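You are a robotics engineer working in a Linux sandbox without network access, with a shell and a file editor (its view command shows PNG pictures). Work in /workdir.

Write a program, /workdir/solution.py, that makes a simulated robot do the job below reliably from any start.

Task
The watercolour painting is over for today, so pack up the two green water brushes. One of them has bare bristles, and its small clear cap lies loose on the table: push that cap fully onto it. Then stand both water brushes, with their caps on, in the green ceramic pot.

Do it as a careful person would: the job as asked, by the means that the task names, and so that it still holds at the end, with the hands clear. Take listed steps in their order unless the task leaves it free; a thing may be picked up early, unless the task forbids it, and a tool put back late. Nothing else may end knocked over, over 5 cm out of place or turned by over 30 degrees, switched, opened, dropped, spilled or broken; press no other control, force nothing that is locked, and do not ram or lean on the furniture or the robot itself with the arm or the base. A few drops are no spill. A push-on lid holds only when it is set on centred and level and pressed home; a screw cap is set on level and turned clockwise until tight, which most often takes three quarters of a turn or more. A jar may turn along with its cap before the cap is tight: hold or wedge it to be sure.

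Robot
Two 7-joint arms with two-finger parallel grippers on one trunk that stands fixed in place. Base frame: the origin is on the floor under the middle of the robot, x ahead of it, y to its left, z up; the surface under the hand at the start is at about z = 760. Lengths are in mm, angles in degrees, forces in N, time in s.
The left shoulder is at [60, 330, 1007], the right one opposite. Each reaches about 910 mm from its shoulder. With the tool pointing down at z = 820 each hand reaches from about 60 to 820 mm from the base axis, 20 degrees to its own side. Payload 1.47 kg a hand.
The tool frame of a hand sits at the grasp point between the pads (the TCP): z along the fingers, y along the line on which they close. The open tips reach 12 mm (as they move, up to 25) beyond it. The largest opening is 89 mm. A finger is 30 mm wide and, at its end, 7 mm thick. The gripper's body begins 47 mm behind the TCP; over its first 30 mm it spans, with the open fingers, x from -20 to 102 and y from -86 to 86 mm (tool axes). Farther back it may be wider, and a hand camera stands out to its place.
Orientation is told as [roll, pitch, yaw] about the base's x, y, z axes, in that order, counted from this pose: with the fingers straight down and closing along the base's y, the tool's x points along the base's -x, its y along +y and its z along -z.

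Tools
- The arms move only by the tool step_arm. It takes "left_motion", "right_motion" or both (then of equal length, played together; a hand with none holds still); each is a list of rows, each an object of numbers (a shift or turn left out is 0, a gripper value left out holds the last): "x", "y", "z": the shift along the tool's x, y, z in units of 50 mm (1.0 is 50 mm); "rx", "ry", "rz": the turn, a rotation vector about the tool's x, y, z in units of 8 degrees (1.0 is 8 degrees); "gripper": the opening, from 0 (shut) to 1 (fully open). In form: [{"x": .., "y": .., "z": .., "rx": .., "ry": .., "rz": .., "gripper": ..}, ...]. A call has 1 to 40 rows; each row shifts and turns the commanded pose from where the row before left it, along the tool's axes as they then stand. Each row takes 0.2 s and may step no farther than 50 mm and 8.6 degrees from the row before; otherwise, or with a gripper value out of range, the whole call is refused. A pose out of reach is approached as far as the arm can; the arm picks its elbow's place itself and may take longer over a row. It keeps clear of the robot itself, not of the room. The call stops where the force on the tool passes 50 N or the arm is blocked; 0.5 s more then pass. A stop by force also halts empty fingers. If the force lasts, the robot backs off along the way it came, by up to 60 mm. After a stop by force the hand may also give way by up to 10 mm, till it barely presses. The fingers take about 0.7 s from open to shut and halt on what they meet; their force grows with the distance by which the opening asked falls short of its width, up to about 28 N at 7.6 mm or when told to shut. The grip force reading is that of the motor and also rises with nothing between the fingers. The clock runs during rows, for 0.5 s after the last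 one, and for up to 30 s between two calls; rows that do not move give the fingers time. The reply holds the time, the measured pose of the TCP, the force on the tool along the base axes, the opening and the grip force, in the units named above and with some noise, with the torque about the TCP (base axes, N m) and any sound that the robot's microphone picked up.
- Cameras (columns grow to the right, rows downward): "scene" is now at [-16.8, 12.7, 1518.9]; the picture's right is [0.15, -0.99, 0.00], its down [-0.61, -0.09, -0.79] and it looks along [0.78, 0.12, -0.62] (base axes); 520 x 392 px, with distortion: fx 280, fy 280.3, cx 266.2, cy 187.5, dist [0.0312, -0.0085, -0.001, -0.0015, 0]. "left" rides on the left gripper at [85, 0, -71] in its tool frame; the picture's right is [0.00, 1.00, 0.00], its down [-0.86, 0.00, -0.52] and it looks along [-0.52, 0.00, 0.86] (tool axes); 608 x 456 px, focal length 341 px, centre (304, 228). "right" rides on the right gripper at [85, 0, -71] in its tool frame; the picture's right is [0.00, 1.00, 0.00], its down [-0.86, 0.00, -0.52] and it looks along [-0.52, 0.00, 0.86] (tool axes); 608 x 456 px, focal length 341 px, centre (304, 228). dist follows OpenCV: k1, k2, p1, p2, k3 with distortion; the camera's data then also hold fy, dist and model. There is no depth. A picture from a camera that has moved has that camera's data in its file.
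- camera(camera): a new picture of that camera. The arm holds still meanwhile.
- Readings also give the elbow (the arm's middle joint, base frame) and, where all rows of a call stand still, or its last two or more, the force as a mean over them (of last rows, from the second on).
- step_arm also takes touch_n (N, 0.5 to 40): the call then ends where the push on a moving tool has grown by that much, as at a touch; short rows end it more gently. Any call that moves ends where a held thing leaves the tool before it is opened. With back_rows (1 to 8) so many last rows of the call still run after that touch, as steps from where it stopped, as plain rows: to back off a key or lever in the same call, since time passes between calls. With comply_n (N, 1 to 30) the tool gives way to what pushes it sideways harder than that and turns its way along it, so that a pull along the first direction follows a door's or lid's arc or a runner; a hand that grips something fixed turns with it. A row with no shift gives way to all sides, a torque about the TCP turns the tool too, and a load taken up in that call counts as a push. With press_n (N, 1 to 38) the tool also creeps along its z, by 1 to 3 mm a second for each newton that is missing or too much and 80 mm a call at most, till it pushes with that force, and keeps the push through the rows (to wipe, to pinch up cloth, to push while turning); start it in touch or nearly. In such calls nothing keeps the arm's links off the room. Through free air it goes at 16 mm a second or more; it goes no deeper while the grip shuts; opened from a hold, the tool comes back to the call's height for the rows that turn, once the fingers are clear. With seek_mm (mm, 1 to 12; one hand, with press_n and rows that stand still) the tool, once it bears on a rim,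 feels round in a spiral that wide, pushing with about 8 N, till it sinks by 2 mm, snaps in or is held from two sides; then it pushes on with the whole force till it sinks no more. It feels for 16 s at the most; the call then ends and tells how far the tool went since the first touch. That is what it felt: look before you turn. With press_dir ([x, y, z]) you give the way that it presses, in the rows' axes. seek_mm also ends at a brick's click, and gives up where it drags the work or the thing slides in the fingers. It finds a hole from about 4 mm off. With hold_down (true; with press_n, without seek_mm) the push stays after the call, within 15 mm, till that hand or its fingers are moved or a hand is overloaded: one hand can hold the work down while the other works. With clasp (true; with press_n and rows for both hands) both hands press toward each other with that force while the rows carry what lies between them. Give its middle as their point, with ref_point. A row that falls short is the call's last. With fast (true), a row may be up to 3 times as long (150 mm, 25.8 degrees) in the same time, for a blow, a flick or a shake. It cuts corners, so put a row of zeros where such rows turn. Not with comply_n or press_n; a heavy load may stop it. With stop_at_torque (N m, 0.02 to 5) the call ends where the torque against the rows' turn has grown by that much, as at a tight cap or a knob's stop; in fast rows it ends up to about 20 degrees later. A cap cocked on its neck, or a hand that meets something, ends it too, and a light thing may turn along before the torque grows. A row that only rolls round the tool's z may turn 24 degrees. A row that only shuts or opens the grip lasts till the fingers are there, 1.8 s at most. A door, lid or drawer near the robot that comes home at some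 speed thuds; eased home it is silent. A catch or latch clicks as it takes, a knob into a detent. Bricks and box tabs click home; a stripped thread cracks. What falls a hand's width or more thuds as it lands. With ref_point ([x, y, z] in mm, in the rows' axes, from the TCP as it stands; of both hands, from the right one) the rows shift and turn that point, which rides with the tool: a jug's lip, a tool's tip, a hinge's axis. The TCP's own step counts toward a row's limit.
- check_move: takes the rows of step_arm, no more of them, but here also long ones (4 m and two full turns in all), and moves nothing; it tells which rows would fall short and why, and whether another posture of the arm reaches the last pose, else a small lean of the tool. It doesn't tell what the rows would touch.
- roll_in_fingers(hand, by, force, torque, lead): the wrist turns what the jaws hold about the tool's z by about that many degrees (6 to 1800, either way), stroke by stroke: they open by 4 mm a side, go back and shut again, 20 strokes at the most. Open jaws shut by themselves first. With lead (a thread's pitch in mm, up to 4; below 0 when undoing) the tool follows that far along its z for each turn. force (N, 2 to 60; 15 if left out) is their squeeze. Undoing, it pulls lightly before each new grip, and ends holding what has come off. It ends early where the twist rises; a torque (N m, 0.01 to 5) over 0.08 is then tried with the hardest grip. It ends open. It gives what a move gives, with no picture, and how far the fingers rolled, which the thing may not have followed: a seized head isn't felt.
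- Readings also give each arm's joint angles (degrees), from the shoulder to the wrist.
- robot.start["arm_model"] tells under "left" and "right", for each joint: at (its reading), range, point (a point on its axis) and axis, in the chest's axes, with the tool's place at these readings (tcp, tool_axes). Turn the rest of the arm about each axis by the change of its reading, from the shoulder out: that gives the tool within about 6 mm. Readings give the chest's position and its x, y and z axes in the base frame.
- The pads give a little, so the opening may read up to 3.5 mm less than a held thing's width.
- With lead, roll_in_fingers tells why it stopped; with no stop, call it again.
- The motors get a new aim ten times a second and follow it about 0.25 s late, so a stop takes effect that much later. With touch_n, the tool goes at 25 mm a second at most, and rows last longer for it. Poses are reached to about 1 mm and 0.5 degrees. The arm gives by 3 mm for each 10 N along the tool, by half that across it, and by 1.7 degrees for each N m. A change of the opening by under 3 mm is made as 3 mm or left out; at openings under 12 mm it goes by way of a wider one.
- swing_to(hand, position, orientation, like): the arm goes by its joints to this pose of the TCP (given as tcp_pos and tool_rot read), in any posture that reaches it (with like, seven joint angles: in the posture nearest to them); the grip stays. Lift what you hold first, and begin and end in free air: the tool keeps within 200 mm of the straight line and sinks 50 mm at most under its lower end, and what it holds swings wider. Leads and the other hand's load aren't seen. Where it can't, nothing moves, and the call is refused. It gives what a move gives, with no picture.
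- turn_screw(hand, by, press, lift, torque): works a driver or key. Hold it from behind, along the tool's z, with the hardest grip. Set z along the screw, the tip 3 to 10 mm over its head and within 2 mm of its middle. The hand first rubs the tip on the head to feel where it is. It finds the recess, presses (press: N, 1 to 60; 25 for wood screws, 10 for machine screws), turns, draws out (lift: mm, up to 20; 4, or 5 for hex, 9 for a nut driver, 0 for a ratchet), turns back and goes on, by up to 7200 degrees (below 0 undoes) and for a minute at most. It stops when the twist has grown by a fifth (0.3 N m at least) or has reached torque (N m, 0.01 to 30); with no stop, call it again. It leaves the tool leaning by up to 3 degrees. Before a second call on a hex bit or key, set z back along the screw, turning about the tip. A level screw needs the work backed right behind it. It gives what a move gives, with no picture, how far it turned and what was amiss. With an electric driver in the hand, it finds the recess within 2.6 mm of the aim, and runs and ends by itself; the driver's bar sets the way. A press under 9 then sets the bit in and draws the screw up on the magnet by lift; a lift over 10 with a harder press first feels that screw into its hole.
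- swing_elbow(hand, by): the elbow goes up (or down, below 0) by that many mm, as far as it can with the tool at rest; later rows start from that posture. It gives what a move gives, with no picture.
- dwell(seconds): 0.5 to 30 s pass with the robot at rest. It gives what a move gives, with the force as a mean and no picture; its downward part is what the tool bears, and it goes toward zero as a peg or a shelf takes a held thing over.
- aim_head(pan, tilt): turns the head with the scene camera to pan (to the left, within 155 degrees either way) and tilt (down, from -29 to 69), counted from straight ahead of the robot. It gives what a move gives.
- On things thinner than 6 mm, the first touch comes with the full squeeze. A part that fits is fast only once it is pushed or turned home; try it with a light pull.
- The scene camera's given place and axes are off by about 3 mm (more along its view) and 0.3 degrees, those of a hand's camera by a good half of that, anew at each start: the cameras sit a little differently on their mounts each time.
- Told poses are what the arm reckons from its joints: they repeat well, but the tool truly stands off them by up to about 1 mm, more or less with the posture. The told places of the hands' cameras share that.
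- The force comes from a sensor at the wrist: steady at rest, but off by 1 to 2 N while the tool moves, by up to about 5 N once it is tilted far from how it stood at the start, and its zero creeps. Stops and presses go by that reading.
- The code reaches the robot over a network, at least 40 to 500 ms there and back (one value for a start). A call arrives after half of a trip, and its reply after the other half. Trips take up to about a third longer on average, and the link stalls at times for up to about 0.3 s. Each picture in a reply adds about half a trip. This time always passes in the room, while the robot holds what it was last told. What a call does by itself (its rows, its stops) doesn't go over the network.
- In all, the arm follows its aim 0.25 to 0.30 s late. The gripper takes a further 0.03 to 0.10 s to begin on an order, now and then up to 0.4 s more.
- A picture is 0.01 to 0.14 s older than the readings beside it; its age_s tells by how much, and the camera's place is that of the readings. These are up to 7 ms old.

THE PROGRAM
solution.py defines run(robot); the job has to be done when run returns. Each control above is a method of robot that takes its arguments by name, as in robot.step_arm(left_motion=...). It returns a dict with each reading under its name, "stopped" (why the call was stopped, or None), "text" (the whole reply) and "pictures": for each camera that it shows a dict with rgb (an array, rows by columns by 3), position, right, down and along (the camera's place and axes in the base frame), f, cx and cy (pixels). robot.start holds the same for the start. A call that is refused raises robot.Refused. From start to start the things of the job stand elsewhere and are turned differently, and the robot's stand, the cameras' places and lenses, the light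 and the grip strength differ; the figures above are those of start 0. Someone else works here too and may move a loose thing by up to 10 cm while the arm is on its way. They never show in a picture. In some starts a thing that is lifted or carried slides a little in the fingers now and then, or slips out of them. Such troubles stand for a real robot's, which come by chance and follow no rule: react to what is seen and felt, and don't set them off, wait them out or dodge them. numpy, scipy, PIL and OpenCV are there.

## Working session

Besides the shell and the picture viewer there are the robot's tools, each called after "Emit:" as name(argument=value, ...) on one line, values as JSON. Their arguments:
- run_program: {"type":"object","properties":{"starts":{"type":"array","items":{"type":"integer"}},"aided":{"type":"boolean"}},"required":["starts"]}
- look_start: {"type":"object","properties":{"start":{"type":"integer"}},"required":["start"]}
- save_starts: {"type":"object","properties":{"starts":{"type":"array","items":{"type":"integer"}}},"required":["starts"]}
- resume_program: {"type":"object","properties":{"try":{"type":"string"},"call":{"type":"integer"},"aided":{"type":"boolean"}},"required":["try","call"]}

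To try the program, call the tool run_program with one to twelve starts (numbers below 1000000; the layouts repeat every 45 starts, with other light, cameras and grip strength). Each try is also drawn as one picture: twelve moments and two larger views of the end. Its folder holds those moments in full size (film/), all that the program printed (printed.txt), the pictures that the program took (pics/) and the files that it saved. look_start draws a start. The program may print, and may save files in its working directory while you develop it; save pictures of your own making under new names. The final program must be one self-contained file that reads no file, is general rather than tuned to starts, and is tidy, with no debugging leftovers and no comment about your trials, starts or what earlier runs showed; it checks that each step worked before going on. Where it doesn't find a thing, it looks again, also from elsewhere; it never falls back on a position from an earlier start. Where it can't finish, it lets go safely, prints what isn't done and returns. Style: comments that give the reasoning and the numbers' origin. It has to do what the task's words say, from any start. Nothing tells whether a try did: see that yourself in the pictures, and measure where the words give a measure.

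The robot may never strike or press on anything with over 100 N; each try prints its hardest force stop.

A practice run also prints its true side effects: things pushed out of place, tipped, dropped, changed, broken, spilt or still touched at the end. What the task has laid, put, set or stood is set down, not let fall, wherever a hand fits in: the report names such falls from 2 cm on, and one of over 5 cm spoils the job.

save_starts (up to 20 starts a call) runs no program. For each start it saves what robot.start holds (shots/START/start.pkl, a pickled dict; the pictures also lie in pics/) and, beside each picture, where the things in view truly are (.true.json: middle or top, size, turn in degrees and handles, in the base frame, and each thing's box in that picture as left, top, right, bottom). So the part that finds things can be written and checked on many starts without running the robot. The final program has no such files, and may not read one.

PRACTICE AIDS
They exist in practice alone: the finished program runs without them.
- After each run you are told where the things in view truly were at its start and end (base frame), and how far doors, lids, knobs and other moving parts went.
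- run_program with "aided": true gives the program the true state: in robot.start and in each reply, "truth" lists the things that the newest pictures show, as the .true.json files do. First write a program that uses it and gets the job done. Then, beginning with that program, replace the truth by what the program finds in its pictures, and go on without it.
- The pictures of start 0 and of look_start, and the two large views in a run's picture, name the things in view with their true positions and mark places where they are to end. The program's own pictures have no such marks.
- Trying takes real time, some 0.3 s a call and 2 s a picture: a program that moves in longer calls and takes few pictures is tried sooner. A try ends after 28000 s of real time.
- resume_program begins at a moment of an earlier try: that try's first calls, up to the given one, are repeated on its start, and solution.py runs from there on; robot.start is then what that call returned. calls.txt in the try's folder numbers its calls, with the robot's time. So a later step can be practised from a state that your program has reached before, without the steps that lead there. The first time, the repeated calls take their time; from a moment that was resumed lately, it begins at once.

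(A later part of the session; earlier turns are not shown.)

Emit:
run_program(starts=[1818,1820,1824,1826,1829,1832,1834,1835,1839,1843,1854,1864])

```text
start 1818: the program ran to its end; ended at 679 s after 363 calls; force stops 0; side effects: none; picture: runs/051_start1818/film.png
truly, at the start (base frame, mm): painting water brush middle [702.0, -232.0, 768.0], turned -179.0 degrees; spare water brush middle [755.0, 147.0, 768.0], turned -79.0 degrees; brush pot middle [421.0, -63.0, 810.0], turned 6.0 degrees; black gesso jar lid middle [719.0, 220.0, 814.0], turned 5.0 degrees; spare water brush cap middle [696.0, 135.0, 771.0], turned -79.0 degrees; black gesso jar middle [719.0, 220.0, 789.0], turned 5.0 degrees; upper clip handle middle [762.0, 185.0, 770.0], turned to -0.0 degrees (shut 0.0, open 24.0); wide letter clip middle [765.0, 181.0, 764.0], turned -142.0 degrees; heat tool switch middle [769.0, 325.0, 804.0], slid to 0.0 (shut 0.0, open 8.0); stamped watercolour card middle [717.0, -59.0, 760.0], its own corners [[634.0, 37.0, 760.0], [643.0, -181.0, 760.0], [772.0, -175.0, 760.0], [844.0, 46.0, 760.0]], 100% lying open; painting water brush cap middle [800.0, 130.0, 765.0], turned -112.0 degrees; white art board middle [710.0, -550.0, 761.0], turned -3.0 degrees; heat tool middle [772.0, 361.0, 782.0], turned 86.0 degrees
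truly, at the end (base frame, mm): painting water brush middle [439.0, -45.0, 840.0], turned 44.0 degrees; spare water brush middle [444.0, -62.0, 837.0], turned 112.0 degrees; white art board middle [710.0, -550.0, 761.0], turned -3.0 degrees; flat gesso brush middle [709.0, 484.0, 765.0], turned -2.0 degrees; heat tool cord middle [745.0, 490.0, 767.0]; black ink pad lid middle [710.0, -770.0, 774.0], turned -94.0 degrees; black ink pad middle [710.0, -770.0, 767.0], turned -94.0 degrees; quarter sheet of kitchen paper middle [775.0, -395.0, 760.0], its own corners [[713.0, -348.0, 760.0], [728.0, -457.0, 760.0], [837.0, -442.0, 760.0], [822.0, -333.0, 760.0]], 100% lying open; heat tool middle [772.0, 361.0, 782.0], turned 86.0 degrees
truly, parts that move: upper clip handle turns from 0 (shut) to 24 (open) degrees: -0 at the start, -0 to -0 on the way, -0 at the end; heat tool switch slides from 0 (shut) to 8 (open) mm: 0 at the start, 0 to 0 on the way, 0 at the end; journal cover turns from 0 (shut) to 189 (open) degrees: -0 at the start, -0 to -0 on the way, -0 at the end
Trying again: the brush can't be made out before the cap.
Trying again: the left arm was stopped: stopped in row 2 (left hand): the held thing left the tool; the commanded pose is now the measured one.

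start 1820: the program ran to its end; ended at 368 s after 237 calls; force stops 0; side effects: none; picture: runs/051_start1820/film.png
truly, at the start (base frame, mm): painting water brush middle [702.0, -132.0, 768.0], turned -179.0 degrees; brush pot top [510.0, 170.0, 767.0], turned 155.0 degrees; spare water brush middle [755.0, 247.0, 768.0], turned -79.0 degrees; brush pot middle [510.0, 170.0, 810.0], turned 155.0 degrees; black gesso jar lid middle [719.0, 320.0, 814.0], turned 5.0 degrees; spare water brush cap middle [696.0, 235.0, 771.0], turned -79.0 degrees; black gesso jar middle [719.0, 320.0, 789.0], turned 5.0 degrees; upper clip handle middle [762.0, 285.0, 770.0], turned to -0.0 degrees (shut 0.0, open 24.0); wide letter clip middle [765.0, 281.0, 764.0], turned -142.0 degrees; heat tool switch middle [769.0, 425.0, 804.0], slid to 0.0 (shut 0.0, open 8.0); heat tool middle [771.0, 461.0, 782.0], turned 86.0 degrees; painting water brush cap middle [800.0, 230.0, 765.0], turned -112.0 degrees; stamped watercolour card middle [717.0, 42.0, 760.0], its own corners [[634.0, 137.0, 760.0], [643.0, -80.0, 760.0], [772.0, -74.0, 760.0], [844.0, 146.0, 760.0]], 100% lying open
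truly, at the end (base frame, mm): painting water brush middle [501.0, 146.0, 840.0], turned -99.0 degrees; spare water brush middle [518.0, 161.0, 831.0], turned 48.0 degrees; flat gesso brush middle [709.0, 584.0, 765.0], turned -2.0 degrees; black ink pad lid middle [710.0, -670.0, 774.0], turned -94.0 degrees; black ink pad middle [710.0, -670.0, 767.0], turned -94.0 degrees; white art board middle [710.0, -450.0, 761.0], turned -3.0 degrees; heat tool cord middle [745.0, 590.0, 767.0]; heat tool middle [771.0, 461.0, 782.0], turned 86.0 degrees; black gesso jar lid middle [719.0, 320.0, 814.0], turned 5.0 degrees; black gesso jar middle [719.0, 320.0, 789.0], turned 5.0 degrees; brush pot middle [510.0, 170.0, 810.0], turned 155.0 degrees; painting water brush cap middle [496.0, 133.0, 899.0], turned -39.0 degrees
truly, parts that move: upper clip handle turns from 0 (shut) to 24 (open) degrees: -0 at the start, -0 to -0 on the way, -0 at the end; heat tool switch slides from 0 (shut) to 8 (open) mm: 0 at the start, 0 to 0 on the way, 0 at the end; journal cover turns from 0 (shut) to 189 (open) degrees: -0 at the start, -0 to -0 on the way, -0 at the end

start 1824: the program ran to its end; ended at 582 s after 388 calls; force stops 0; side effects: none; picture: runs/051_start1824/film.png
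truly, at the start (base frame, mm): painting water brush middle [602.0, -182.0, 768.0], turned -179.0 degrees; brush pot top [369.0, 240.0, 767.0], turned 169.0 degrees; spare water brush middle [655.0, 197.0, 768.0], turned -79.0 degrees; brush pot middle [369.0, 240.0, 810.0], turned 169.0 degrees; black gesso jar lid middle [619.0, 270.0, 814.0], turned 5.0 degrees; black gesso jar middle [619.0, 270.0, 789.0], turned 5.0 degrees; spare water brush cap middle [596.0, 185.0, 771.0], turned -79.0 degrees; upper clip handle middle [662.0, 235.0, 770.0], turned to -0.0 degrees (shut 0.0, open 24.0); heat tool switch middle [669.0, 375.0, 804.0], slid to 0.0 (shut 0.0, open 8.0); wide letter clip middle [665.0, 231.0, 764.0], turned -142.0 degrees; heat tool middle [672.0, 411.0, 782.0], turned 86.0 degrees; painting water brush cap middle [700.0, 180.0, 765.0], turned -112.0 degrees; stamped watercolour card middle [617.0, -9.0, 760.0], its own corners [[534.0, 87.0, 760.0], [543.0, -131.0, 760.0], [672.0, -125.0, 760.0], [744.0, 96.0, 760.0]], 100% lying open; matte medium cap middle [794.0, 218.0, 863.0], turned -38.0 degrees; matte medium bottle middle [794.0, 218.0, 814.0], turned -38.0 degrees; heat tool cord middle [645.0, 540.0, 767.0]
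truly, at the end (base frame, mm): painting water brush middle [358.0, 216.0, 840.0], turned -107.0 degrees; brush pot top [369.0, 240.0, 767.0], turned 169.0 degrees; spare water brush middle [377.0, 217.0, 838.0], turned 170.0 degrees; flat gesso brush middle [609.0, 534.0, 765.0], turned -2.0 degrees; white art board middle [610.0, -500.0, 761.0], turned -3.0 degrees; heat tool cord middle [645.0, 540.0, 767.0]; black ink pad lid middle [610.0, -720.0, 774.0], turned -94.0 degrees; black ink pad middle [610.0, -720.0, 767.0], turned -94.0 degrees; heat tool middle [672.0, 411.0, 782.0], turned 86.0 degrees; black gesso jar lid middle [619.0, 270.0, 814.0], turned 5.0 degrees; brush pot middle [369.0, 240.0, 810.0], turned 169.0 degrees; painting water brush cap middle [353.0, 202.0, 898.0], turned -49.0 degrees; spare water brush cap middle [371.0, 198.0, 895.0], turned 170.0 degrees; quarter sheet of kitchen paper middle [675.0, -345.0, 760.0], its own corners [[613.0, -298.0, 760.0], [628.0, -407.0, 760.0], [737.0, -392.0, 760.0], [722.0, -283.0, 760.0]], 100% lying open; black gesso jar middle [619.0, 270.0, 789.0], turned 5.0 degrees; peony rubber stamp middle [790.0, -575.0, 771.0], turned -95.0 degrees
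truly, parts that move: upper clip handle turns from 0 (shut) to 24 (open) degrees: -0 at the start, -0 to -0 on the way, -0 at the end; heat tool switch slides from 0 (shut) to 8 (open) mm: 0 at the start, 0 to 0 on the way, 0 at the end; journal cover turns from 0 (shut) to 189 (open) degrees: -0 at the start, -0 to -0 on the way, -0 at the end
Trying again: the left arm was stopped: stopped in row 2 (left hand): the held thing left the tool; the commanded pose is now the measured one.
Trying again: the left arm was stopped: stopped in row 2 (left hand): the held thing left the tool; the commanded pose is now the measured one.
Trying again: the left arm was stopped: stopped in row 2 (left hand): the held thing left the tool; the commanded pose is now the measured one.
Trying again: the left arm was stopped: stopped in row 5 (left hand): the held thing left the tool; the commanded pose is now the measured one.

start 1826: the program ran to its end; ended at 520 s after 319 calls; force stops 0; side effects: none; picture: runs/051_start1826/film.png
truly, at the start (base frame, mm): painting water brush middle [702.0, -182.0, 768.0], turned -179.0 degrees; spare water brush middle [755.0, 197.0, 768.0], turned -79.0 degrees; brush pot middle [501.0, 140.0, 810.0], turned 51.0 degrees; black gesso jar lid middle [719.0, 270.0, 814.0], turned 5.0 degrees; spare water brush cap middle [696.0, 185.0, 771.0], turned -79.0 degrees; black gesso jar middle [719.0, 270.0, 789.0], turned 5.0 degrees; upper clip handle middle [762.0, 235.0, 770.0], turned to -0.0 degrees (shut 0.0, open 24.0); heat tool switch middle [769.0, 375.0, 804.0], slid to 0.0 (shut 0.0, open 8.0); wide letter clip middle [765.0, 231.0, 764.0], turned -142.0 degrees; heat tool middle [772.0, 411.0,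 782.0], turned 86.0 degrees; painting water brush cap middle [800.0, 180.0, 765.0], turned -112.0 degrees; stamped watercolour card middle [717.0, -9.0, 760.0], its own corners [[634.0, 87.0, 760.0], [643.0, -131.0, 760.0], [772.0, -125.0, 760.0], [844.0, 96.0, 760.0]], 100% lying open; flat gesso brush middle [709.0, 534.0, 765.0], turned -2.0 degrees
truly, at the end (base frame, mm): painting water brush middle [494.0, 114.0, 840.0], turned -107.0 degrees; brush pot top [501.0, 140.0, 767.0], turned 51.0 degrees; spare water brush middle [511.0, 120.0, 836.0], turned 52.0 degrees; flat gesso brush middle [709.0, 534.0, 765.0], turned -2.0 degrees; white art board middle [710.0, -500.0, 761.0], turned -3.0 degrees; heat tool cord middle [745.0, 540.0, 767.0]; black ink pad lid middle [710.0, -720.0, 774.0], turned -94.0 degrees; black ink pad middle [710.0, -720.0, 767.0], turned -94.0 degrees; heat tool middle [772.0, 411.0, 782.0], turned 86.0 degrees; black gesso jar lid middle [719.0, 270.0, 814.0], turned 5.0 degrees; black gesso jar middle [719.0, 270.0, 789.0], turned 5.0 degrees
truly, parts that move: upper clip handle turns from 0 (shut) to 24 (open) degrees: -0 at the start, -0 to -0 on the way, -0 at the end; heat tool switch slides from 0 (shut) to 8 (open) mm: 0 at the start, 0 to 0 on the way, 0 at the end; journal cover turns from 0 (shut) to 189 (open) degrees: -0 at the start, -0 to -0 on the way, -0 at the end
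Trying again: the right arm was stopped: stopped in row 7 (right hand): the held thing left the tool; the commanded pose is now the measured one.

start 1829: the program ran to its end; ended at 535 s after 365 calls; force stops 0; side effects: none; picture: runs/051_start1829/film.png
truly, at the start (base frame, mm): painting water brush middle [652.0, -182.0, 768.0], turned -179.0 degrees; brush pot top [422.0, 258.0, 767.0], turned -166.0 degrees; spare water brush middle [705.0, 197.0, 768.0], turned -79.0 degrees; brush pot middle [422.0, 258.0, 810.0], turned -166.0 degrees; black gesso jar lid middle [669.0, 270.0, 814.0], turned 5.0 degrees; spare water brush cap middle [646.0, 185.0, 771.0], turned -79.0 degrees; black gesso jar middle [669.0, 270.0, 789.0], turned 5.0 degrees; upper clip handle middle [712.0, 235.0, 770.0], turned to -0.0 degrees (shut 0.0, open 24.0); wide letter clip middle [715.0, 231.0, 764.0], turned -142.0 degrees; heat tool switch middle [719.0, 375.0, 804.0], slid to 0.0 (shut 0.0, open 8.0); stamped watercolour card middle [667.0, -9.0, 760.0], its own corners [[584.0, 87.0, 760.0], [593.0, -131.0, 760.0], [722.0, -125.0, 760.0], [794.0, 96.0, 760.0]], 100% lying open; heat tool middle [722.0, 411.0, 782.0], turned 86.0 degrees; painting water brush cap middle [750.0, 180.0, 765.0], turned -112.0 degrees; matte medium cap middle [844.0, 218.0, 863.0], turned -38.0 degrees; matte medium bottle middle [844.0, 218.0, 814.0], turned -38.0 degrees; flat gesso brush middle [659.0, 534.0, 765.0], turned -2.0 degrees
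truly, at the end (base frame, mm): painting water brush middle [407.0, 236.0, 840.0], turned 115.0 degrees; spare water brush middle [426.0, 248.0, 831.0], turned 34.0 degrees; flat gesso brush middle [659.0, 534.0, 765.0], turned -2.0 degrees; white art board middle [660.0, -500.0, 761.0], turned -3.0 degrees; heat tool cord middle [695.0, 540.0, 767.0]; black ink pad lid middle [660.0, -720.0, 774.0], turned -94.0 degrees; black ink pad middle [660.0, -720.0, 767.0], turned -94.0 degrees; painting water brush cap middle [400.0, 225.0, 899.0], turned -24.0 degrees; brush pot middle [422.0, 258.0, 810.0], turned -166.0 degrees; spare water brush cap middle [425.0, 214.0, 880.0], turned 34.0 degrees; heat tool middle [722.0, 411.0, 782.0], turned 86.0 degrees; black gesso jar lid middle [669.0, 270.0, 814.0], turned 5.0 degrees; black gesso jar middle [669.0, 270.0, 789.0], turned 5.0 degrees; quarter sheet of kitchen paper middle [725.0, -345.0, 760.0], its own corners [[663.0, -298.0, 760.0], [678.0, -407.0, 760.0], [787.0, -392.0, 760.0], [772.0, -283.0, 760.0]], 100% lying open; peony rubber stamp middle [840.0, -575.0, 771.0], turned -95.0 degrees; sprig rubber stamp middle [830.0, -470.0, 771.0], turned -86.0 degrees
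truly, parts that move: upper clip handle turns from 0 (shut) to 24 (open) degrees: -0 at the start, -0 to -0 on the way, -0 at the end; heat tool switch slides from 0 (shut) to 8 (open) mm: 0 at the start, 0 to 0 on the way, 0 at the end; journal cover turns from 0 (shut) to 189 (open) degrees: -0 at the start, -0 to -0 on the way, -0 at the end
Trying again: the right arm was stopped: stopped in row 10 (right hand): the held thing left the tool; the commanded pose is now the measured one.
Trying again: the left arm was stopped: stopped in row 14 (left hand): the held thing left the tool; the commanded pose is now the measured one.

start 1832: the program ran to its end; ended at 388 s after 251 calls; force stops 0; side effects: none; picture: runs/051_start1832/film.png
truly, at the start (base frame, mm): painting water brush middle [602.0, -232.0, 768.0], turned -179.0 degrees; brush pot top [462.0, 210.0, 767.0], turned 165.0 degrees; spare water brush middle [655.0, 147.0, 768.0], turned -79.0 degrees; brush pot middle [462.0, 210.0, 810.0], turned 165.0 degrees; black gesso jar lid middle [619.0, 220.0, 814.0], turned 5.0 degrees; black gesso jar middle [619.0, 220.0, 789.0], turned 5.0 degrees; spare water brush cap middle [596.0, 135.0, 771.0], turned -79.0 degrees; upper clip handle middle [662.0, 185.0, 770.0], turned to -0.0 degrees (shut 0.0, open 24.0); heat tool switch middle [669.0, 325.0, 804.0], slid to 0.0 (shut 0.0, open 8.0); wide letter clip middle [665.0, 181.0, 764.0], turned -142.0 degrees; stamped watercolour card middle [617.0, -59.0, 760.0], its own corners [[534.0, 37.0, 760.0], [543.0, -181.0, 760.0], [672.0, -175.0, 760.0], [744.0, 46.0, 760.0]], 100% lying open; heat tool middle [672.0, 361.0, 782.0], turned 86.0 degrees; painting water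 brush cap middle [700.0, 130.0, 765.0], turned -112.0 degrees; matte medium cap middle [794.0, 168.0, 863.0], turned -38.0 degrees; matte medium bottle middle [794.0, 168.0, 814.0], turned -38.0 degrees; heat tool cord middle [645.0, 490.0, 767.0]
truly, at the end (base frame, mm): painting water brush middle [441.0, 197.0, 839.0], turned -99.0 degrees; spare water brush middle [465.0, 199.0, 831.0], turned 114.0 degrees; white art board middle [610.0, -550.0, 761.0], turned -3.0 degrees; flat gesso brush middle [609.0, 484.0, 765.0], turned -2.0 degrees; heat tool cord middle [645.0, 490.0, 767.0]; black ink pad lid middle [610.0, -770.0, 774.0], turned -94.0 degrees; black ink pad middle [610.0, -770.0, 767.0], turned -94.0 degrees; quarter sheet of kitchen paper middle [675.0, -395.0, 760.0], its own corners [[613.0, -348.0, 760.0], [628.0, -457.0, 760.0], [737.0, -442.0, 760.0], [722.0, -333.0, 760.0]], 100% lying open; heat tool middle [672.0, 361.0, 782.0], turned 86.0 degrees; painting water brush cap middle [424.0, 193.0, 896.0], turned -14.0 degrees; sprig rubber stamp middle [780.0, -520.0, 771.0], turned -86.0 degrees; brush pot middle [462.0, 210.0, 810.0], turned 165.0 degrees; peony rubber stamp middle [790.0, -625.0, 771.0], turned -95.0 degrees; spare water brush cap middle [455.0, 167.0, 880.0], turned 114.0 degrees; black gesso jar lid middle [619.0, 220.0, 814.0], turned 5.0 degrees; black gesso jar middle [619.0, 220.0, 789.0], turned 5.0 degrees
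truly, parts that move: upper clip handle turns from 0 (shut) to 24 (open) degrees: -0 at the start, -0 to -0 on the way, -0 at the end; heat tool switch slides from 0 (shut) to 8 (open) mm: 0 at the start, 0 to 0 on the way, 0 at the end; journal cover turns from 0 (shut) to 189 (open) degrees: -0 at the start, -0 to -0 on the way, -0 at the end

start 1834: the program ran to its end; ended at 378 s after 235 calls; force stops 0; side effects: none; picture: runs/051_start1834/film.png
truly, at the start (base frame, mm): painting water brush middle [652.0, -182.0, 768.0], turned -179.0 degrees; spare water brush middle [705.0, 197.0, 768.0], turned -79.0 degrees; brush pot middle [495.0, 280.0, 810.0], turned 11.0 degrees; black gesso jar lid middle [669.0, 270.0, 814.0], turned 5.0 degrees; black gesso jar middle [669.0, 270.0, 789.0], turned 5.0 degrees; spare water brush cap middle [646.0, 185.0, 771.0], turned -79.0 degrees; stamped watercolour card middle [667.0, -9.0, 760.0], its own corners [[584.0, 87.0, 760.0], [593.0, -131.0, 760.0], [722.0, -125.0, 760.0], [794.0, 96.0, 760.0]], 100% lying open; heat tool switch middle [719.0, 375.0, 804.0], slid to 0.0 (shut 0.0, open 8.0); upper clip handle middle [712.0, 235.0, 770.0], turned to -0.0 degrees (shut 0.0, open 24.0); wide letter clip middle [715.0, 231.0, 764.0], turned -142.0 degrees; heat tool middle [722.0, 411.0, 782.0], turned 86.0 degrees; painting water brush cap middle [750.0, 180.0, 765.0], turned -112.0 degrees; black disc magnet middle [829.0, -187.0, 770.0], turned -98.0 degrees; flat gesso brush middle [659.0, 534.0, 765.0], turned -2.0 degrees; quarter sheet of kitchen paper middle [725.0, -345.0, 760.0], its own corners [[663.0, -298.0, 760.0], [678.0, -407.0, 760.0], [787.0, -392.0, 760.0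], [772.0, -283.0, 760.0]], 100% lying open; matte medium cap middle [844.0, 218.0, 863.0], turned -38.0 degrees
truly, at the end (base frame, mm): painting water brush middle [493.0, 254.0, 840.0], turned -105.0 degrees; brush pot top [495.0, 280.0, 767.0], turned 11.0 degrees; spare water brush middle [505.0, 270.0, 832.0], turned 72.0 degrees; flat gesso brush middle [659.0, 534.0, 765.0], turned -2.0 degrees; white art board middle [660.0, -500.0, 761.0], turned -3.0 degrees; heat tool cord middle [695.0, 540.0, 767.0]; painting water brush cap middle [489.0, 240.0, 898.0], turned -10.0 degrees; black ink pad lid middle [660.0, -720.0, 774.0], turned -94.0 degrees; brush pot middle [495.0, 280.0, 810.0], turned 11.0 degrees; spare water brush cap middle [507.0, 238.0, 882.0], turned 72.0 degrees; black ink pad middle [660.0, -720.0, 767.0], turned -94.0 degrees; heat tool middle [722.0, 411.0, 782.0], turned 86.0 degrees; black gesso jar lid middle [669.0, 270.0, 814.0], turned 5.0 degrees; quarter sheet of kitchen paper middle [725.0, -345.0, 760.0], its own corners [[663.0, -298.0, 760.0], [678.0, -407.0, 760.0], [787.0, -392.0, 760.0], [772.0, -283.0, 760.0]], 100% lying open; black gesso jar middle [669.0, 270.0, 789.0], turned 5.0 degrees; peony rubber stamp middle [840.0, -575.0, 771.0], turned -95.0 degrees
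truly, parts that move: heat tool switch slides from 0 (shut) to 8 (open) mm: 0 at the start, 0 to 0 on the way, 0 at the end; upper clip handle turns from 0 (shut) to 24 (open) degrees: -0 at the start, -0 to -0 on the way, -0 at the end; journal cover turns from 0 (shut) to 189 (open) degrees: -0 at the start, -0 to -0 on the way, -0 at the end

start 1835: the program ran to its end; ended at 420 s after 243 calls; force stops 0; side effects: none; picture: runs/051_start1835/film.png
truly, at the start (base frame, mm): painting water brush middle [652.0, -182.0, 768.0], turned -179.0 degrees; brush pot top [392.0, 326.0, 767.0], turned -21.0 degrees; spare water brush middle [705.0, 197.0, 768.0], turned -79.0 degrees; brush pot middle [392.0, 326.0, 810.0], turned -21.0 degrees; black gesso jar lid middle [669.0, 270.0, 814.0], turned 5.0 degrees; stamped watercolour card middle [667.0, -9.0, 760.0], its own corners [[584.0, 87.0, 760.0], [593.0, -131.0, 760.0], [722.0, -125.0, 760.0], [794.0, 96.0, 760.0]], 100% lying open; heat tool switch middle [719.0, 375.0, 804.0], slid to 0.0 (shut 0.0, open 8.0); black gesso jar middle [669.0, 270.0, 789.0], turned 5.0 degrees; heat tool middle [722.0, 411.0, 782.0], turned 86.0 degrees; flat gesso brush middle [659.0, 534.0, 765.0], turned -2.0 degrees; heat tool cord middle [695.0, 540.0, 767.0]; spare water brush cap middle [646.0, 185.0, 771.0], turned -79.0 degrees; upper clip handle middle [712.0, 235.0, 770.0], turned to -0.0 degrees (shut 0.0, open 24.0); wide letter clip middle [715.0, 231.0, 764.0], turned -142.0 degrees; matte medium cap middle [844.0, 218.0, 863.0], turned -38.0 degrees
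truly, at the end (base frame, mm): painting water brush middle [396.0, 301.0, 840.0], turned -94.0 degrees; brush pot top [392.0, 326.0, 767.0], turned -21.0 degrees; spare water brush middle [410.0, 313.0, 836.0], turned 7.0 degrees; painting water brush cap middle [399.0, 286.0, 898.0], turned -30.0 degrees; spare water brush cap middle [410.0, 287.0, 890.0], turned 7.0 degrees; brush pot middle [392.0, 326.0, 810.0], turned -21.0 degrees; flat gesso brush middle [659.0, 534.0, 765.0], turned -2.0 degrees; white art board middle [660.0, -500.0, 761.0], turned -3.0 degrees; heat tool cord middle [695.0, 540.0, 767.0]; black ink pad lid middle [660.0, -720.0, 774.0], turned -94.0 degrees; black ink pad middle [660.0, -720.0, 767.0], turned -94.0 degrees; heat tool middle [722.0, 411.0, 782.0], turned 86.0 degrees; black gesso jar lid middle [669.0, 270.0, 814.0], turned 5.0 degrees; quarter sheet of kitchen paper middle [725.0, -345.0, 760.0], its own corners [[663.0, -298.0, 760.0], [678.0, -407.0, 760.0], [787.0, -392.0, 760.0], [772.0, -283.0, 760.0]], 100% lying open; black gesso jar middle [669.0, 270.0, 789.0], turned 5.0 degrees; peony rubber stamp middle [840.0, -575.0, 771.0], turned -95.0 degrees
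truly, parts that move: heat tool switch slides from 0 (shut) to 8 (open) mm: 0 at the start, 0 to 0 on the way, 0 at the end; upper clip handle turns from 0 (shut) to 24 (open) degrees: -0 at the start, -0 to -0 on the way, -0 at the end; journal cover turns from 0 (shut) to 189 (open) degrees: -0 at the start, -0 to -0 on the way, -0 at the end

start 1839: the program ran to its end; ended at 380 s after 237 calls; force stops 0; side effects: none; picture: runs/051_start1839/film.png
truly, at the start (base frame, mm): painting water brush middle [652.0, -182.0, 768.0], turned -179.0 degrees; brush pot top [402.0, 158.0, 767.0], turned 61.0 degrees; spare water brush middle [705.0, 197.0, 768.0], turned -79.0 degrees; quarter sheet of kitchen paper middle [725.0, -345.0, 760.0], its own corners [[663.0, -298.0, 760.0], [678.0, -407.0, 760.0], [787.0, -392.0, 760.0], [772.0, -283.0, 760.0]], 100% lying open; brush pot middle [402.0, 158.0, 810.0], turned 61.0 degrees; black disc magnet middle [828.0, -207.0, 770.0], turned -84.0 degrees; black disc magnet middle [830.0, -225.0, 770.0], turned -87.0 degrees; black disc magnet middle [829.0, -187.0, 770.0], turned -98.0 degrees; black disc magnet middle [846.0, -204.0, 770.0], turned -102.0 degrees; black disc magnet middle [848.0, -222.0, 770.0], turned -85.0 degrees; rinse water jar middle [850.0, -335.0, 807.0], turned -90.0 degrees; black disc magnet middle [847.0, -187.0, 770.0], turned -70.0 degrees; stamped watercolour card middle [667.0, -9.0, 760.0], its own corners [[584.0, 87.0, 760.0], [593.0, -131.0, 760.0], [722.0, -125.0, 760.0], [794.0, 96.0, 760.0]], 100% lying open; pink steel magnet plate middle [858.0, -209.0, 763.0], turned -89.0 degrees; white art board middle [660.0, -500.0, 761.0], turned -3.0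 degrees; black gesso jar lid middle [669.0, 270.0, 814.0], turned 5.0 degrees
truly, at the end (base frame, mm): painting water brush middle [385.0, 143.0, 838.0], turned -41.0 degrees; spare water brush middle [405.0, 144.0, 831.0], turned -17.0 degrees; flat gesso brush middle [659.0, 534.0, 765.0], turned -2.0 degrees; white art board middle [660.0, -500.0, 761.0], turned -3.0 degrees; heat tool cord middle [695.0, 540.0, 767.0]; black ink pad lid middle [660.0, -720.0, 774.0], turned -94.0 degrees; black ink pad middle [660.0, -720.0, 767.0], turned -94.0 degrees; heat tool middle [722.0, 411.0, 782.0], turned 86.0 degrees; black gesso jar lid middle [669.0, 270.0, 814.0], turned 5.0 degrees; quarter sheet of kitchen paper middle [725.0, -345.0, 760.0], its own corners [[663.0, -298.0, 760.0], [678.0, -407.0, 760.0], [787.0, -392.0, 760.0], [772.0, -283.0, 760.0]], 100% lying open; black gesso jar middle [669.0, 270.0, 789.0], turned 5.0 degrees; brush pot middle [402.0, 158.0, 810.0], turned 61.0 degrees; peony rubber stamp middle [840.0, -575.0, 771.0], turned -95.0 degrees; sprig rubber stamp middle [830.0, -470.0, 771.0], turned -86.0 degrees
truly, parts that move: upper clip handle turns from 0 (shut) to 24 (open) degrees: -0 at the start, -0 to -0 on the way, -0 at the end; heat tool switch slides from 0 (shut) to 8 (open) mm: 0 at the start, 0 to 0 on the way, 0 at the end; journal cover turns from 0 (shut) to 189 (open) degrees: -0 at the start, -0 to -0 on the way, -0 at the end

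start 1843: the program ran to its end; ended at 354 s after 234 calls; force stops 0; side effects: none; picture: runs/051_start1843/film.png
truly, at the start (base frame, mm): painting water brush middle [652.0, -132.0, 768.0], turned -179.0 degrees; spare water brush middle [705.0, 247.0, 768.0], turned -79.0 degrees; black ink pad lid middle [660.0, -670.0, 774.0], turned -94.0 degrees; black ink pad middle [660.0, -670.0, 767.0], turned -94.0 degrees; white art board middle [660.0, -450.0, 761.0], turned -3.0 degrees; brush pot middle [393.0, 169.0, 810.0], turned -56.0 degrees; black gesso jar lid middle [669.0, 320.0, 814.0], turned 5.0 degrees; black gesso jar middle [669.0, 320.0, 789.0], turned 5.0 degrees; spare water brush cap middle [646.0, 235.0, 771.0], turned -79.0 degrees; tulip rubber stamp middle [835.0, -635.0, 771.0], turned -87.0 degrees; peony rubber stamp middle [840.0, -525.0, 771.0], turned -95.0 degrees; heat tool switch middle [719.0, 425.0, 804.0], slid to 0.0 (shut 0.0, open 8.0); upper clip handle middle [712.0, 285.0, 770.0], turned to -0.0 degrees (shut 0.0, open 24.0); wide letter clip middle [715.0, 281.0, 764.0], turned -142.0 degrees; sprig rubber stamp middle [830.0, -420.0, 771.0], turned -86.0 degrees; heat tool middle [722.0, 461.0, 782.0], turned 86.0 degrees
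truly, at the end (base frame, mm): painting water brush middle [383.0, 145.0, 840.0], turned -105.0 degrees; brush pot top [393.0, 169.0, 767.0], turned -56.0 degrees; spare water brush middle [400.0, 155.0, 832.0], turned 20.0 degrees; flat gesso brush middle [659.0, 584.0, 765.0], turned -2.0 degrees; black ink pad lid middle [660.0, -670.0, 774.0], turned -94.0 degrees; black ink pad middle [660.0, -670.0, 767.0], turned -94.0 degrees; white art board middle [660.0, -450.0, 761.0], turned -3.0 degrees; heat tool cord middle [695.0, 590.0, 767.0]; heat tool middle [722.0, 461.0, 782.0], turned 86.0 degrees; black gesso jar lid middle [669.0, 320.0, 814.0], turned 5.0 degrees; black gesso jar middle [669.0, 320.0, 789.0], turned 5.0 degrees; brush pot middle [393.0, 169.0, 810.0], turned -56.0 degrees; upper clip handle middle [712.0, 285.0, 770.0], turned to -0.0 degrees (shut 0.0, open 24.0); painting water brush cap middle [377.0, 133.0, 898.0], turned -11.0 degrees; quarter sheet of kitchen paper middle [725.0, -295.0, 760.0], its own corners [[663.0, -248.0, 760.0], [678.0, -357.0, 760.0], [787.0, -342.0, 760.0], [772.0, -233.0, 760.0]], 100% lying open; peony rubber stamp middle [840.0, -525.0, 771.0], turned -95.0 degrees
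truly, parts that move: heat tool switch slides from 0 (shut) to 8 (open) mm: 0 at the start, 0 to 0 on the way, 0 at the end; upper clip handle turns from 0 (shut) to 24 (open) degrees: -0 at the start, -0 to -0 on the way, -0 at the end; journal cover turns from 0 (shut) to 189 (open) degrees: -0 at the start, -0 to -0 on the way, -0 at the end

start 1854: the program ran to its end; ended at 380 s after 235 calls; force stops 0; side effects: none; picture: runs/051_start1854/film.png
truly, at the start (base frame, mm): painting water brush middle [602.0, -182.0, 768.0], turned -179.0 degrees; spare water brush middle [655.0, 197.0, 768.0], turned -79.0 degrees; brush pot middle [278.0, 157.0, 810.0], turned -128.0 degrees; black gesso jar lid middle [619.0, 270.0, 814.0], turned 5.0 degrees; stamped watercolour card middle [617.0, -9.0, 760.0], its own corners [[534.0, 87.0, 760.0], [543.0, -131.0, 760.0], [672.0, -125.0, 760.0], [744.0, 96.0, 760.0]], 100% lying open; spare water brush cap middle [596.0, 185.0, 771.0], turned -79.0 degrees; black gesso jar middle [619.0, 270.0, 789.0], turned 5.0 degrees; upper clip handle middle [662.0, 235.0, 770.0], turned to -0.0 degrees (shut 0.0, open 24.0); wide letter clip middle [665.0, 231.0, 764.0], turned -142.0 degrees; heat tool switch middle [669.0, 375.0, 804.0], slid to 0.0 (shut 0.0, open 8.0); painting water brush cap middle [700.0, 180.0, 765.0], turned -112.0 degrees; heat tool middle [672.0, 411.0, 782.0], turned 86.0 degrees; matte medium cap middle [794.0, 218.0, 863.0], turned -38.0 degrees; black disc magnet middle [779.0, -187.0, 770.0], turned -98.0 degrees; black disc magnet middle [778.0, -207.0, 770.0], turned -84.0 degrees; quarter sheet of kitchen paper middle [675.0, -345.0, 760.0], its own corners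 [[613.0, -298.0, 760.0], [628.0, -407.0, 760.0], [737.0, -392.0, 760.0], [722.0, -283.0, 760.0]], 100% lying open
truly, at the end (base frame, mm): painting water brush middle [264.0, 143.0, 836.0], turned -91.0 degrees; spare water brush middle [292.0, 151.0, 831.0], turned 18.0 degrees; flat gesso brush middle [609.0, 534.0, 765.0], turned -2.0 degrees; white art board middle [610.0, -500.0, 761.0], turned -3.0 degrees; heat tool cord middle [645.0, 540.0, 767.0]; black ink pad lid middle [610.0, -720.0, 774.0], turned -94.0 degrees; black ink pad middle [610.0, -720.0, 767.0], turned -94.0 degrees; heat tool middle [672.0, 411.0, 782.0], turned 86.0 degrees; black gesso jar lid middle [619.0, 270.0, 814.0], turned 5.0 degrees; quarter sheet of kitchen paper middle [675.0, -345.0, 760.0], its own corners [[613.0, -298.0, 760.0], [628.0, -407.0, 760.0], [737.0, -392.0, 760.0], [722.0, -283.0, 760.0]], 100% lying open; black gesso jar middle [619.0, 270.0, 789.0], turned 5.0 degrees; peony rubber stamp middle [790.0, -575.0, 771.0], turned -95.0 degrees; sprig rubber stamp middle [780.0, -470.0, 771.0], turned -86.0 degrees; tulip rubber stamp middle [785.0, -685.0, 771.0], turned -87.0 degrees; upper clip handle middle [662.0, 235.0, 770.0], turned to -0.0 degrees (shut 0.0, open 24.0)
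truly, parts that move: upper clip handle turns from 0 (shut) to 24 (open) degrees: -0 at the start, -0 to -0 on the way, -0 at the end; heat tool switch slides from 0 (shut) to 8 (open) mm: 0 at the start, 0 to 0 on the way, 0 at the end; journal cover turns from 0 (shut) to 189 (open) degrees: -0 at the start, -0 to -0 on the way, -0 at the end

start 1864: the program ran to its end; ended at 353 s after 237 calls; force stops 0; side effects: none; picture: runs/051_start1864/film.png
truly, at the start (base frame, mm): painting water brush middle [652.0, -132.0, 768.0], turned -179.0 degrees; spare water brush middle [705.0, 247.0, 768.0], turned -79.0 degrees; brush pot middle [345.0, 250.0, 810.0], turned -67.0 degrees; black gesso jar lid middle [669.0, 320.0, 814.0], turned 5.0 degrees; black gesso jar middle [669.0, 320.0, 789.0], turned 5.0 degrees; spare water brush cap middle [646.0, 235.0, 771.0], turned -79.0 degrees; heat tool switch middle [719.0, 425.0, 804.0], slid to 0.0 (shut 0.0, open 8.0); upper clip handle middle [712.0, 285.0, 770.0], turned to -0.0 degrees (shut 0.0, open 24.0); wide letter clip middle [715.0, 281.0, 764.0], turned -142.0 degrees; white art board middle [660.0, -450.0, 761.0], turned -3.0 degrees; black ink pad lid middle [660.0, -670.0, 774.0], turned -94.0 degrees; black ink pad middle [660.0, -670.0, 767.0], turned -94.0 degrees; heat tool middle [721.0, 461.0, 782.0], turned 86.0 degrees; painting water brush cap middle [750.0, 230.0, 765.0], turned -112.0 degrees; matte medium cap middle [844.0, 269.0, 863.0], turned -38.0 degrees
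truly, at the end (base frame, mm): painting water brush middle [332.0, 229.0, 840.0], turned -101.0 degrees; spare water brush middle [349.0, 239.0, 831.0], turned 1.0 degrees; flat gesso brush middle [659.0, 584.0, 765.0], turned -2.0 degrees; black ink pad lid middle [660.0, -670.0, 774.0], turned -94.0 degrees; black ink pad middle [660.0, -670.0, 767.0], turned -94.0 degrees; white art board middle [660.0, -450.0, 761.0], turned -3.0 degrees; heat tool cord middle [695.0, 590.0, 767.0]; heat tool middle [721.0, 461.0, 782.0], turned 86.0 degrees; black gesso jar lid middle [669.0, 320.0, 814.0], turned 5.0 degrees; painting water brush cap middle [319.0, 218.0, 897.0], turned -40.0 degrees; brush pot middle [345.0, 250.0, 810.0], turned -67.0 degrees; black gesso jar middle [669.0, 320.0, 789.0], turned 5.0 degrees; spare water brush cap middle [342.0, 206.0, 880.0], turned 1.0 degrees; upper clip handle middle [712.0, 285.0, 770.0], turned to -0.0 degrees (shut 0.0, open 24.0); quarter sheet of kitchen paper middle [725.0, -295.0, 760.0], its own corners [[663.0, -248.0, 760.0], [678.0, -357.0, 760.0], [787.0, -342.0, 760.0], [772.0, -233.0, 760.0]], 100% lying open; peony rubber stamp middle [840.0, -525.0, 771.0], turned -95.0 degrees
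truly, parts that move: heat tool switch slides from 0 (shut) to 8 (open) mm: 0 at the start, 0 to 0 on the way, 0 at the end; upper clip handle turns from 0 (shut) to 24 (open) degrees: -0 at the start, -0 to -0 on the way, -0 at the end; journal cover turns from 0 (shut) to 189 (open) degrees: -0 at the start, -0 to -0 on the way, -0 at the end
```

```bash
cd /workdir && cat dev/last.py && python3 dev/last.py '051*' && for d in runs/051*; do echo "$d: $(grep -ci snap $d/calls.txt) $(grep -i 'thud' $d/calls.txt | wc -l)"; done; ls runs/051_start1818; head -c 600 runs/051_start1818/calls.txt
```

```text
import sys,glob,json,numpy as np,cv2
sys.path.insert(0,'/workdir/dev')
tiles=[]
for d in sorted(sum((glob.glob('/workdir/runs/'+p) for p in sys.argv[1:]),[])):
    fs=sorted(glob.glob(d+'/pics/*.png'),key=lambda f:int(f.split('/')[-1].split('_')[0]))[-2:]
    for f in fs:
        im=cv2.imread(f)[50:250,170:440]; im=cv2.resize(im,None,fx=1.4,fy=1.4,interpolation=cv2.INTER_CUBIC)
        cv2.putText(im,d.split('/')[-1],(4,14),0,0.5,(0,255,255),1); tiles.append(im)
while len(tiles)%4: tiles.append(0*tiles[0])
cv2.imwrite('/workdir/v.png',np.vstack([np.hstack(tiles[i:i+4]) for i in range(0,len(tiles),4)]))
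runs/051_start1818: 0 0
runs/051_start1820: 0 0
runs/051_start1824: 0 0
runs/051_start1826: 0 0
runs/051_start1829: 0 0
runs/051_start1832: 0 0
runs/051_start1834: 0 0
runs/051_start1835: 0 0
runs/051_start1839: 0 0
runs/051_start1843: 0 0
runs/051_start1854: 0 0
runs/051_start1864: 0 0
calls.txt
film
film.png
pics
printed.txt
solution.py
1 0.3 s check_move
2 6.7 s step_arm
3 7.2 s camera
4 7.9 s check_move
5 10.0 s step_arm
6 10.4 s camera
7 11.2 s check_move
8 14.0 s step_arm
9 14.5 s camera
10 15.2 s check_move
11 17.2 s step_arm
12 17.6 s camera
13 18.4 s check_move
14 21.2 s step_arm
15 21.6 s camera
16 22.3 s check_move
17 24.7 s step_arm
18 25.2 s camera
19 29.8 s check_move
20 36.1 s step_arm
21 36.6 s camera
22 37.3 s check_move
23 39.3 s step_arm
24 39.7 s camera
25 40.4 s check_move
26 43.2 s step_arm
27 43.6 s camera
28 44.3 s check_move
29 46.7 s step_arm
30 47.1 s camera
31 47.9 s check_move
32 50.7 s step_arm
33 
```

View /workdir/v.png

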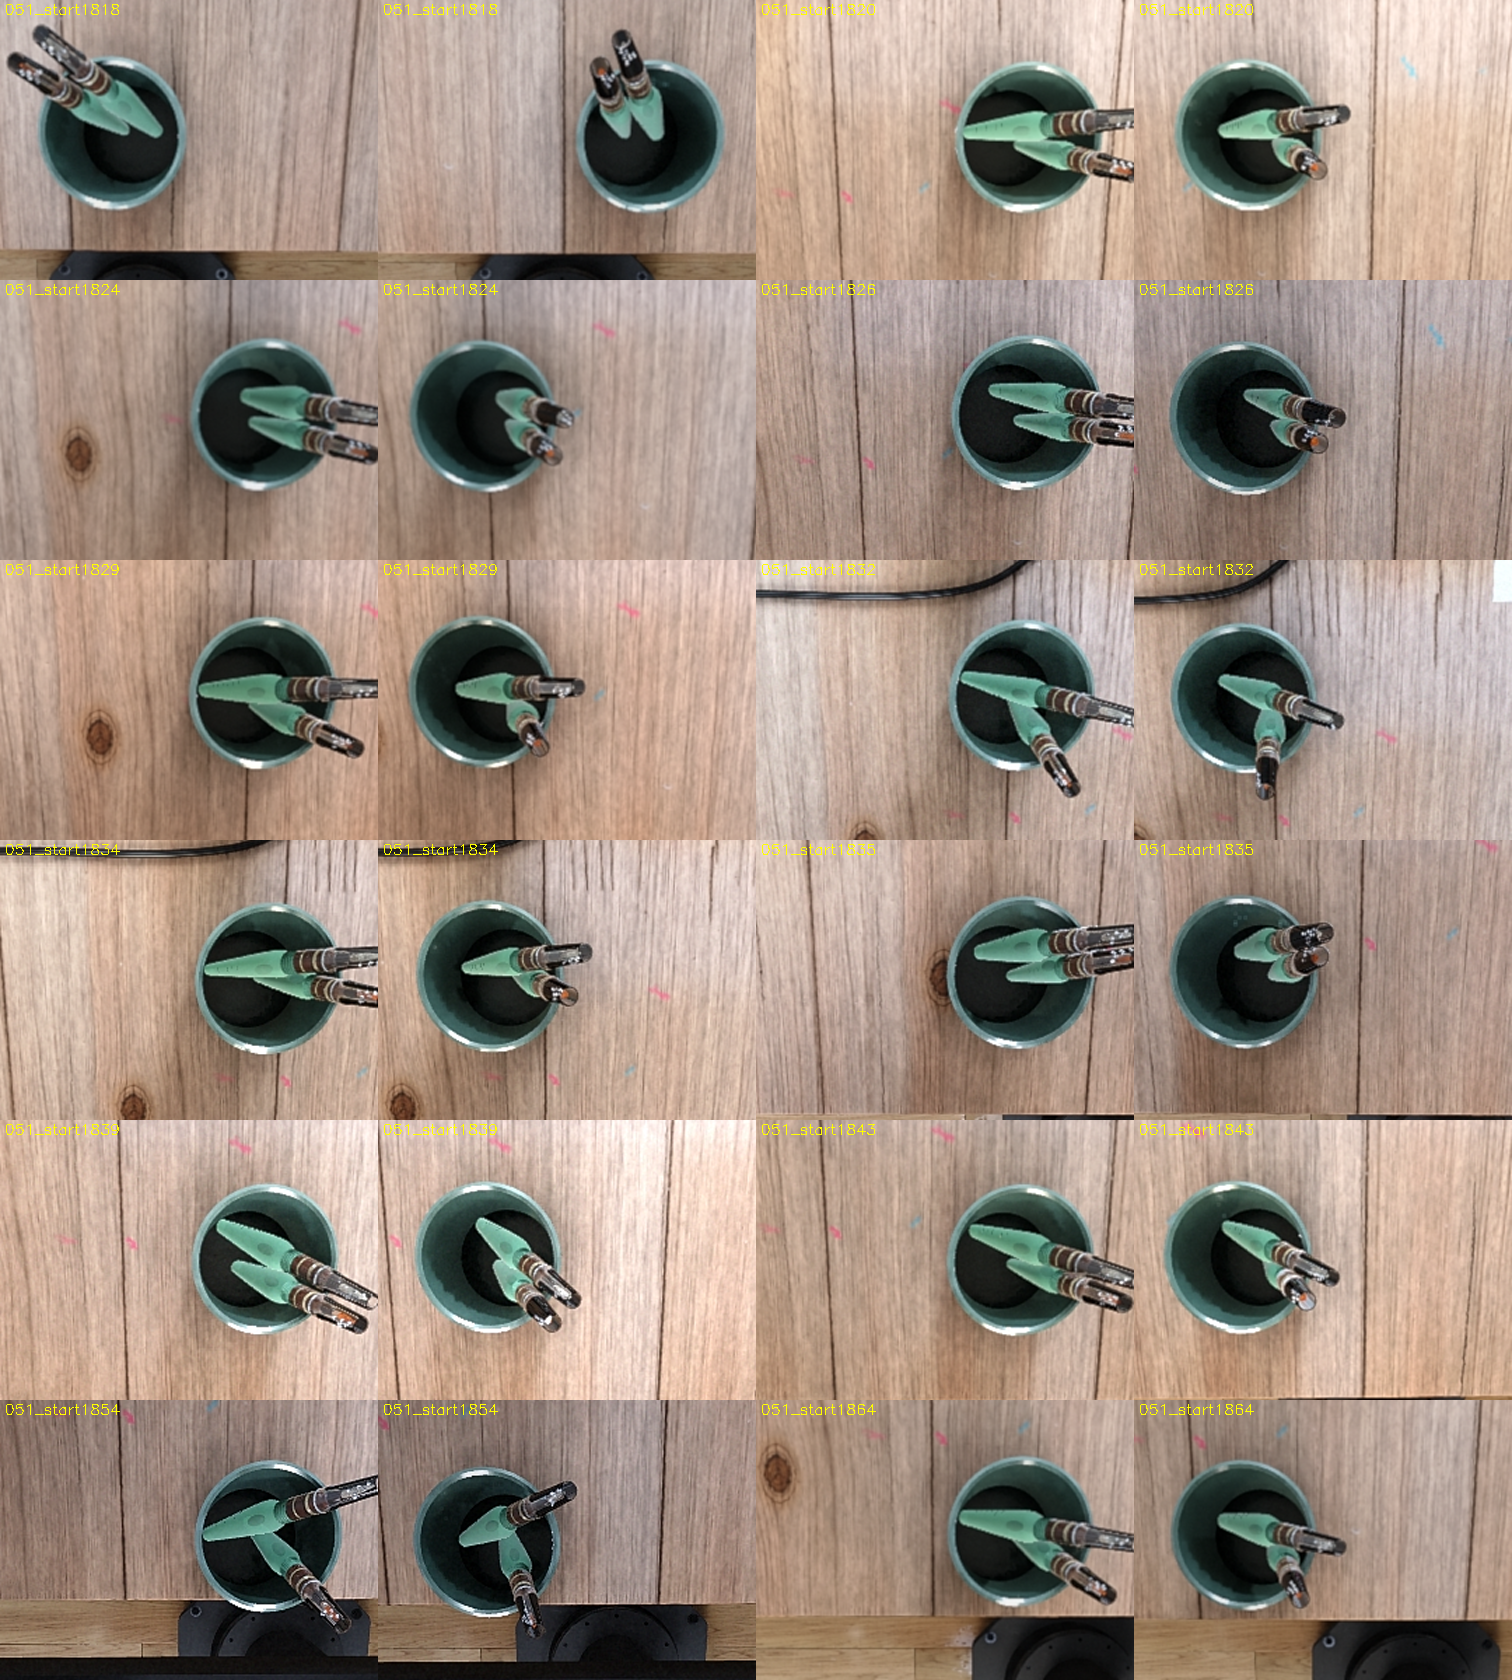

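```bash
cd /workdir && cat runs/051_start1818/printed.txt; ls runs/051_start1818/pics | grep png | tr '\n' ' '; echo; ls runs/051_start1818/film; grep -n camera runs/051_start1818/calls.txt | awk '{printf "%s@%s ", $1,$2}' ; echo; python3 - <<'E'
import glob,cv2,numpy as np
tiles=[]
for s in (1818,1826,1839,1854):
    d=f'/workdir/runs/051_start{s}'
    fs=sorted(glob.glob(d+'/pics/*.png'),key=lambda f:int(f.split('/')[-1].split('_')[0]))[-2:]
    for f in fs:
        im=cv2.imread(f)
        x0=150 if s==1818 and f==fs[0] else 290
        im=im[40:230,x0:x0+200]
        im=cv2.resize(im,None,fx=2.2,fy=2.2,interpolation=cv2.INTER_CUBIC)
        cv2.putText(im,str(s),(4,14),0,0.5,(0,255,255),1); tiles.append(im)
cv2.imwrite('/workdir/v2.png',np.vstack([np.hstack(tiles[i:i+4]) for i in (0,4)]))
E
```

```text
Trying again: the brush can't be made out before the cap.
Trying again: the left arm was stopped: stopped in row 2 (left hand): the held thing left the tool; the commanded pose is now the measured one.
000_left.png 000_right.png 000_scene.png 004_left.png 007_left.png 011_left.png 014_left.png 018_left.png 021_left.png 026_right.png 029_right.png 033_right.png 036_right.png 040_right.png 043_right.png 047_right.png 051_right.png 055_left.png 058_left.png 063_left.png 067_left.png 076_left.png 090_left.png 096_left.png 103_right.png 107_right.png 115_right.png 122_left.png 125_left.png 133_left.png 143_left.png 144_right.png 148_left.png 173_left.png 179_left.png 189_right.png 192_right.png 197_right.png 201_right.png 209_right.png 215_left.png 219_left.png 226_left.png 235_left.png 236_right.png 238_left.png 251_left.png 252_right.png 275_left.png 276_right.png 287_left.png 288_right.png 304_right.png 307_left.png 323_right.png 326_right.png 330_left.png 333_left.png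 346_right.png 349_right.png 355_left.png 359_left.png 362_left.png 365_left.png 369_left.png 373_left.png 381_left.png 388_right.png 392_left.png 402_right.png 406_right.png 
00_0s.png
01_30s.png
02_67s.png
03_100s.png
04_126s.png
05_161s.png
06_219s.png
07_281s.png
08_351s.png
09_434s.png
10_572s.png
11_679s.png
3:3@7.2 6:6@10.4 9:9@14.5 12:12@17.6 15:15@21.6 18:18@25.2 21:21@36.6 24:24@39.7 27:27@43.6 30:30@47.1 33:33@51.1 36:36@54.6 39:39@63.7 42:42@67.3 45:45@74.0 48:48@77.5 52:52@91.5 55:55@96.4 62:62@107.4 73:73@126.5 78:78@133.4 84:84@148.2 87:87@153.2 94:94@164.0 100:100@174.5 103:103@179.5 110:110@190.3 118:118@210.1 119:119@210.9 123:123@217.7 145:145@261.5 150:150@269.1 159:159@286.9 162:162@290.4 166:166@300.9 170:170@307.3 177:177@318.0 183:183@328.1 186:186@333.1 193:193@343.9 201:201@361.6 202:202@362.3 204:204@366.2 216:216@384.7 217:217@385.4 238:238@414.9 239:239@415.5 250:250@431.2 251:251@432.0 265:265@478.4 268:268@483.7 282:282@520.2 285:285@523.4 289:289@532.8 292:292@537.8 304:304@555.2 307:307@558.8 313:313@569.0 316:316@572.1 319:319@577.2 322:322@580.4 326:326@587.2 330:330@593.6 337:337@605.0 344:344@630.5 347:347@635.6 357:357@666.9 360:360@670.0 
```

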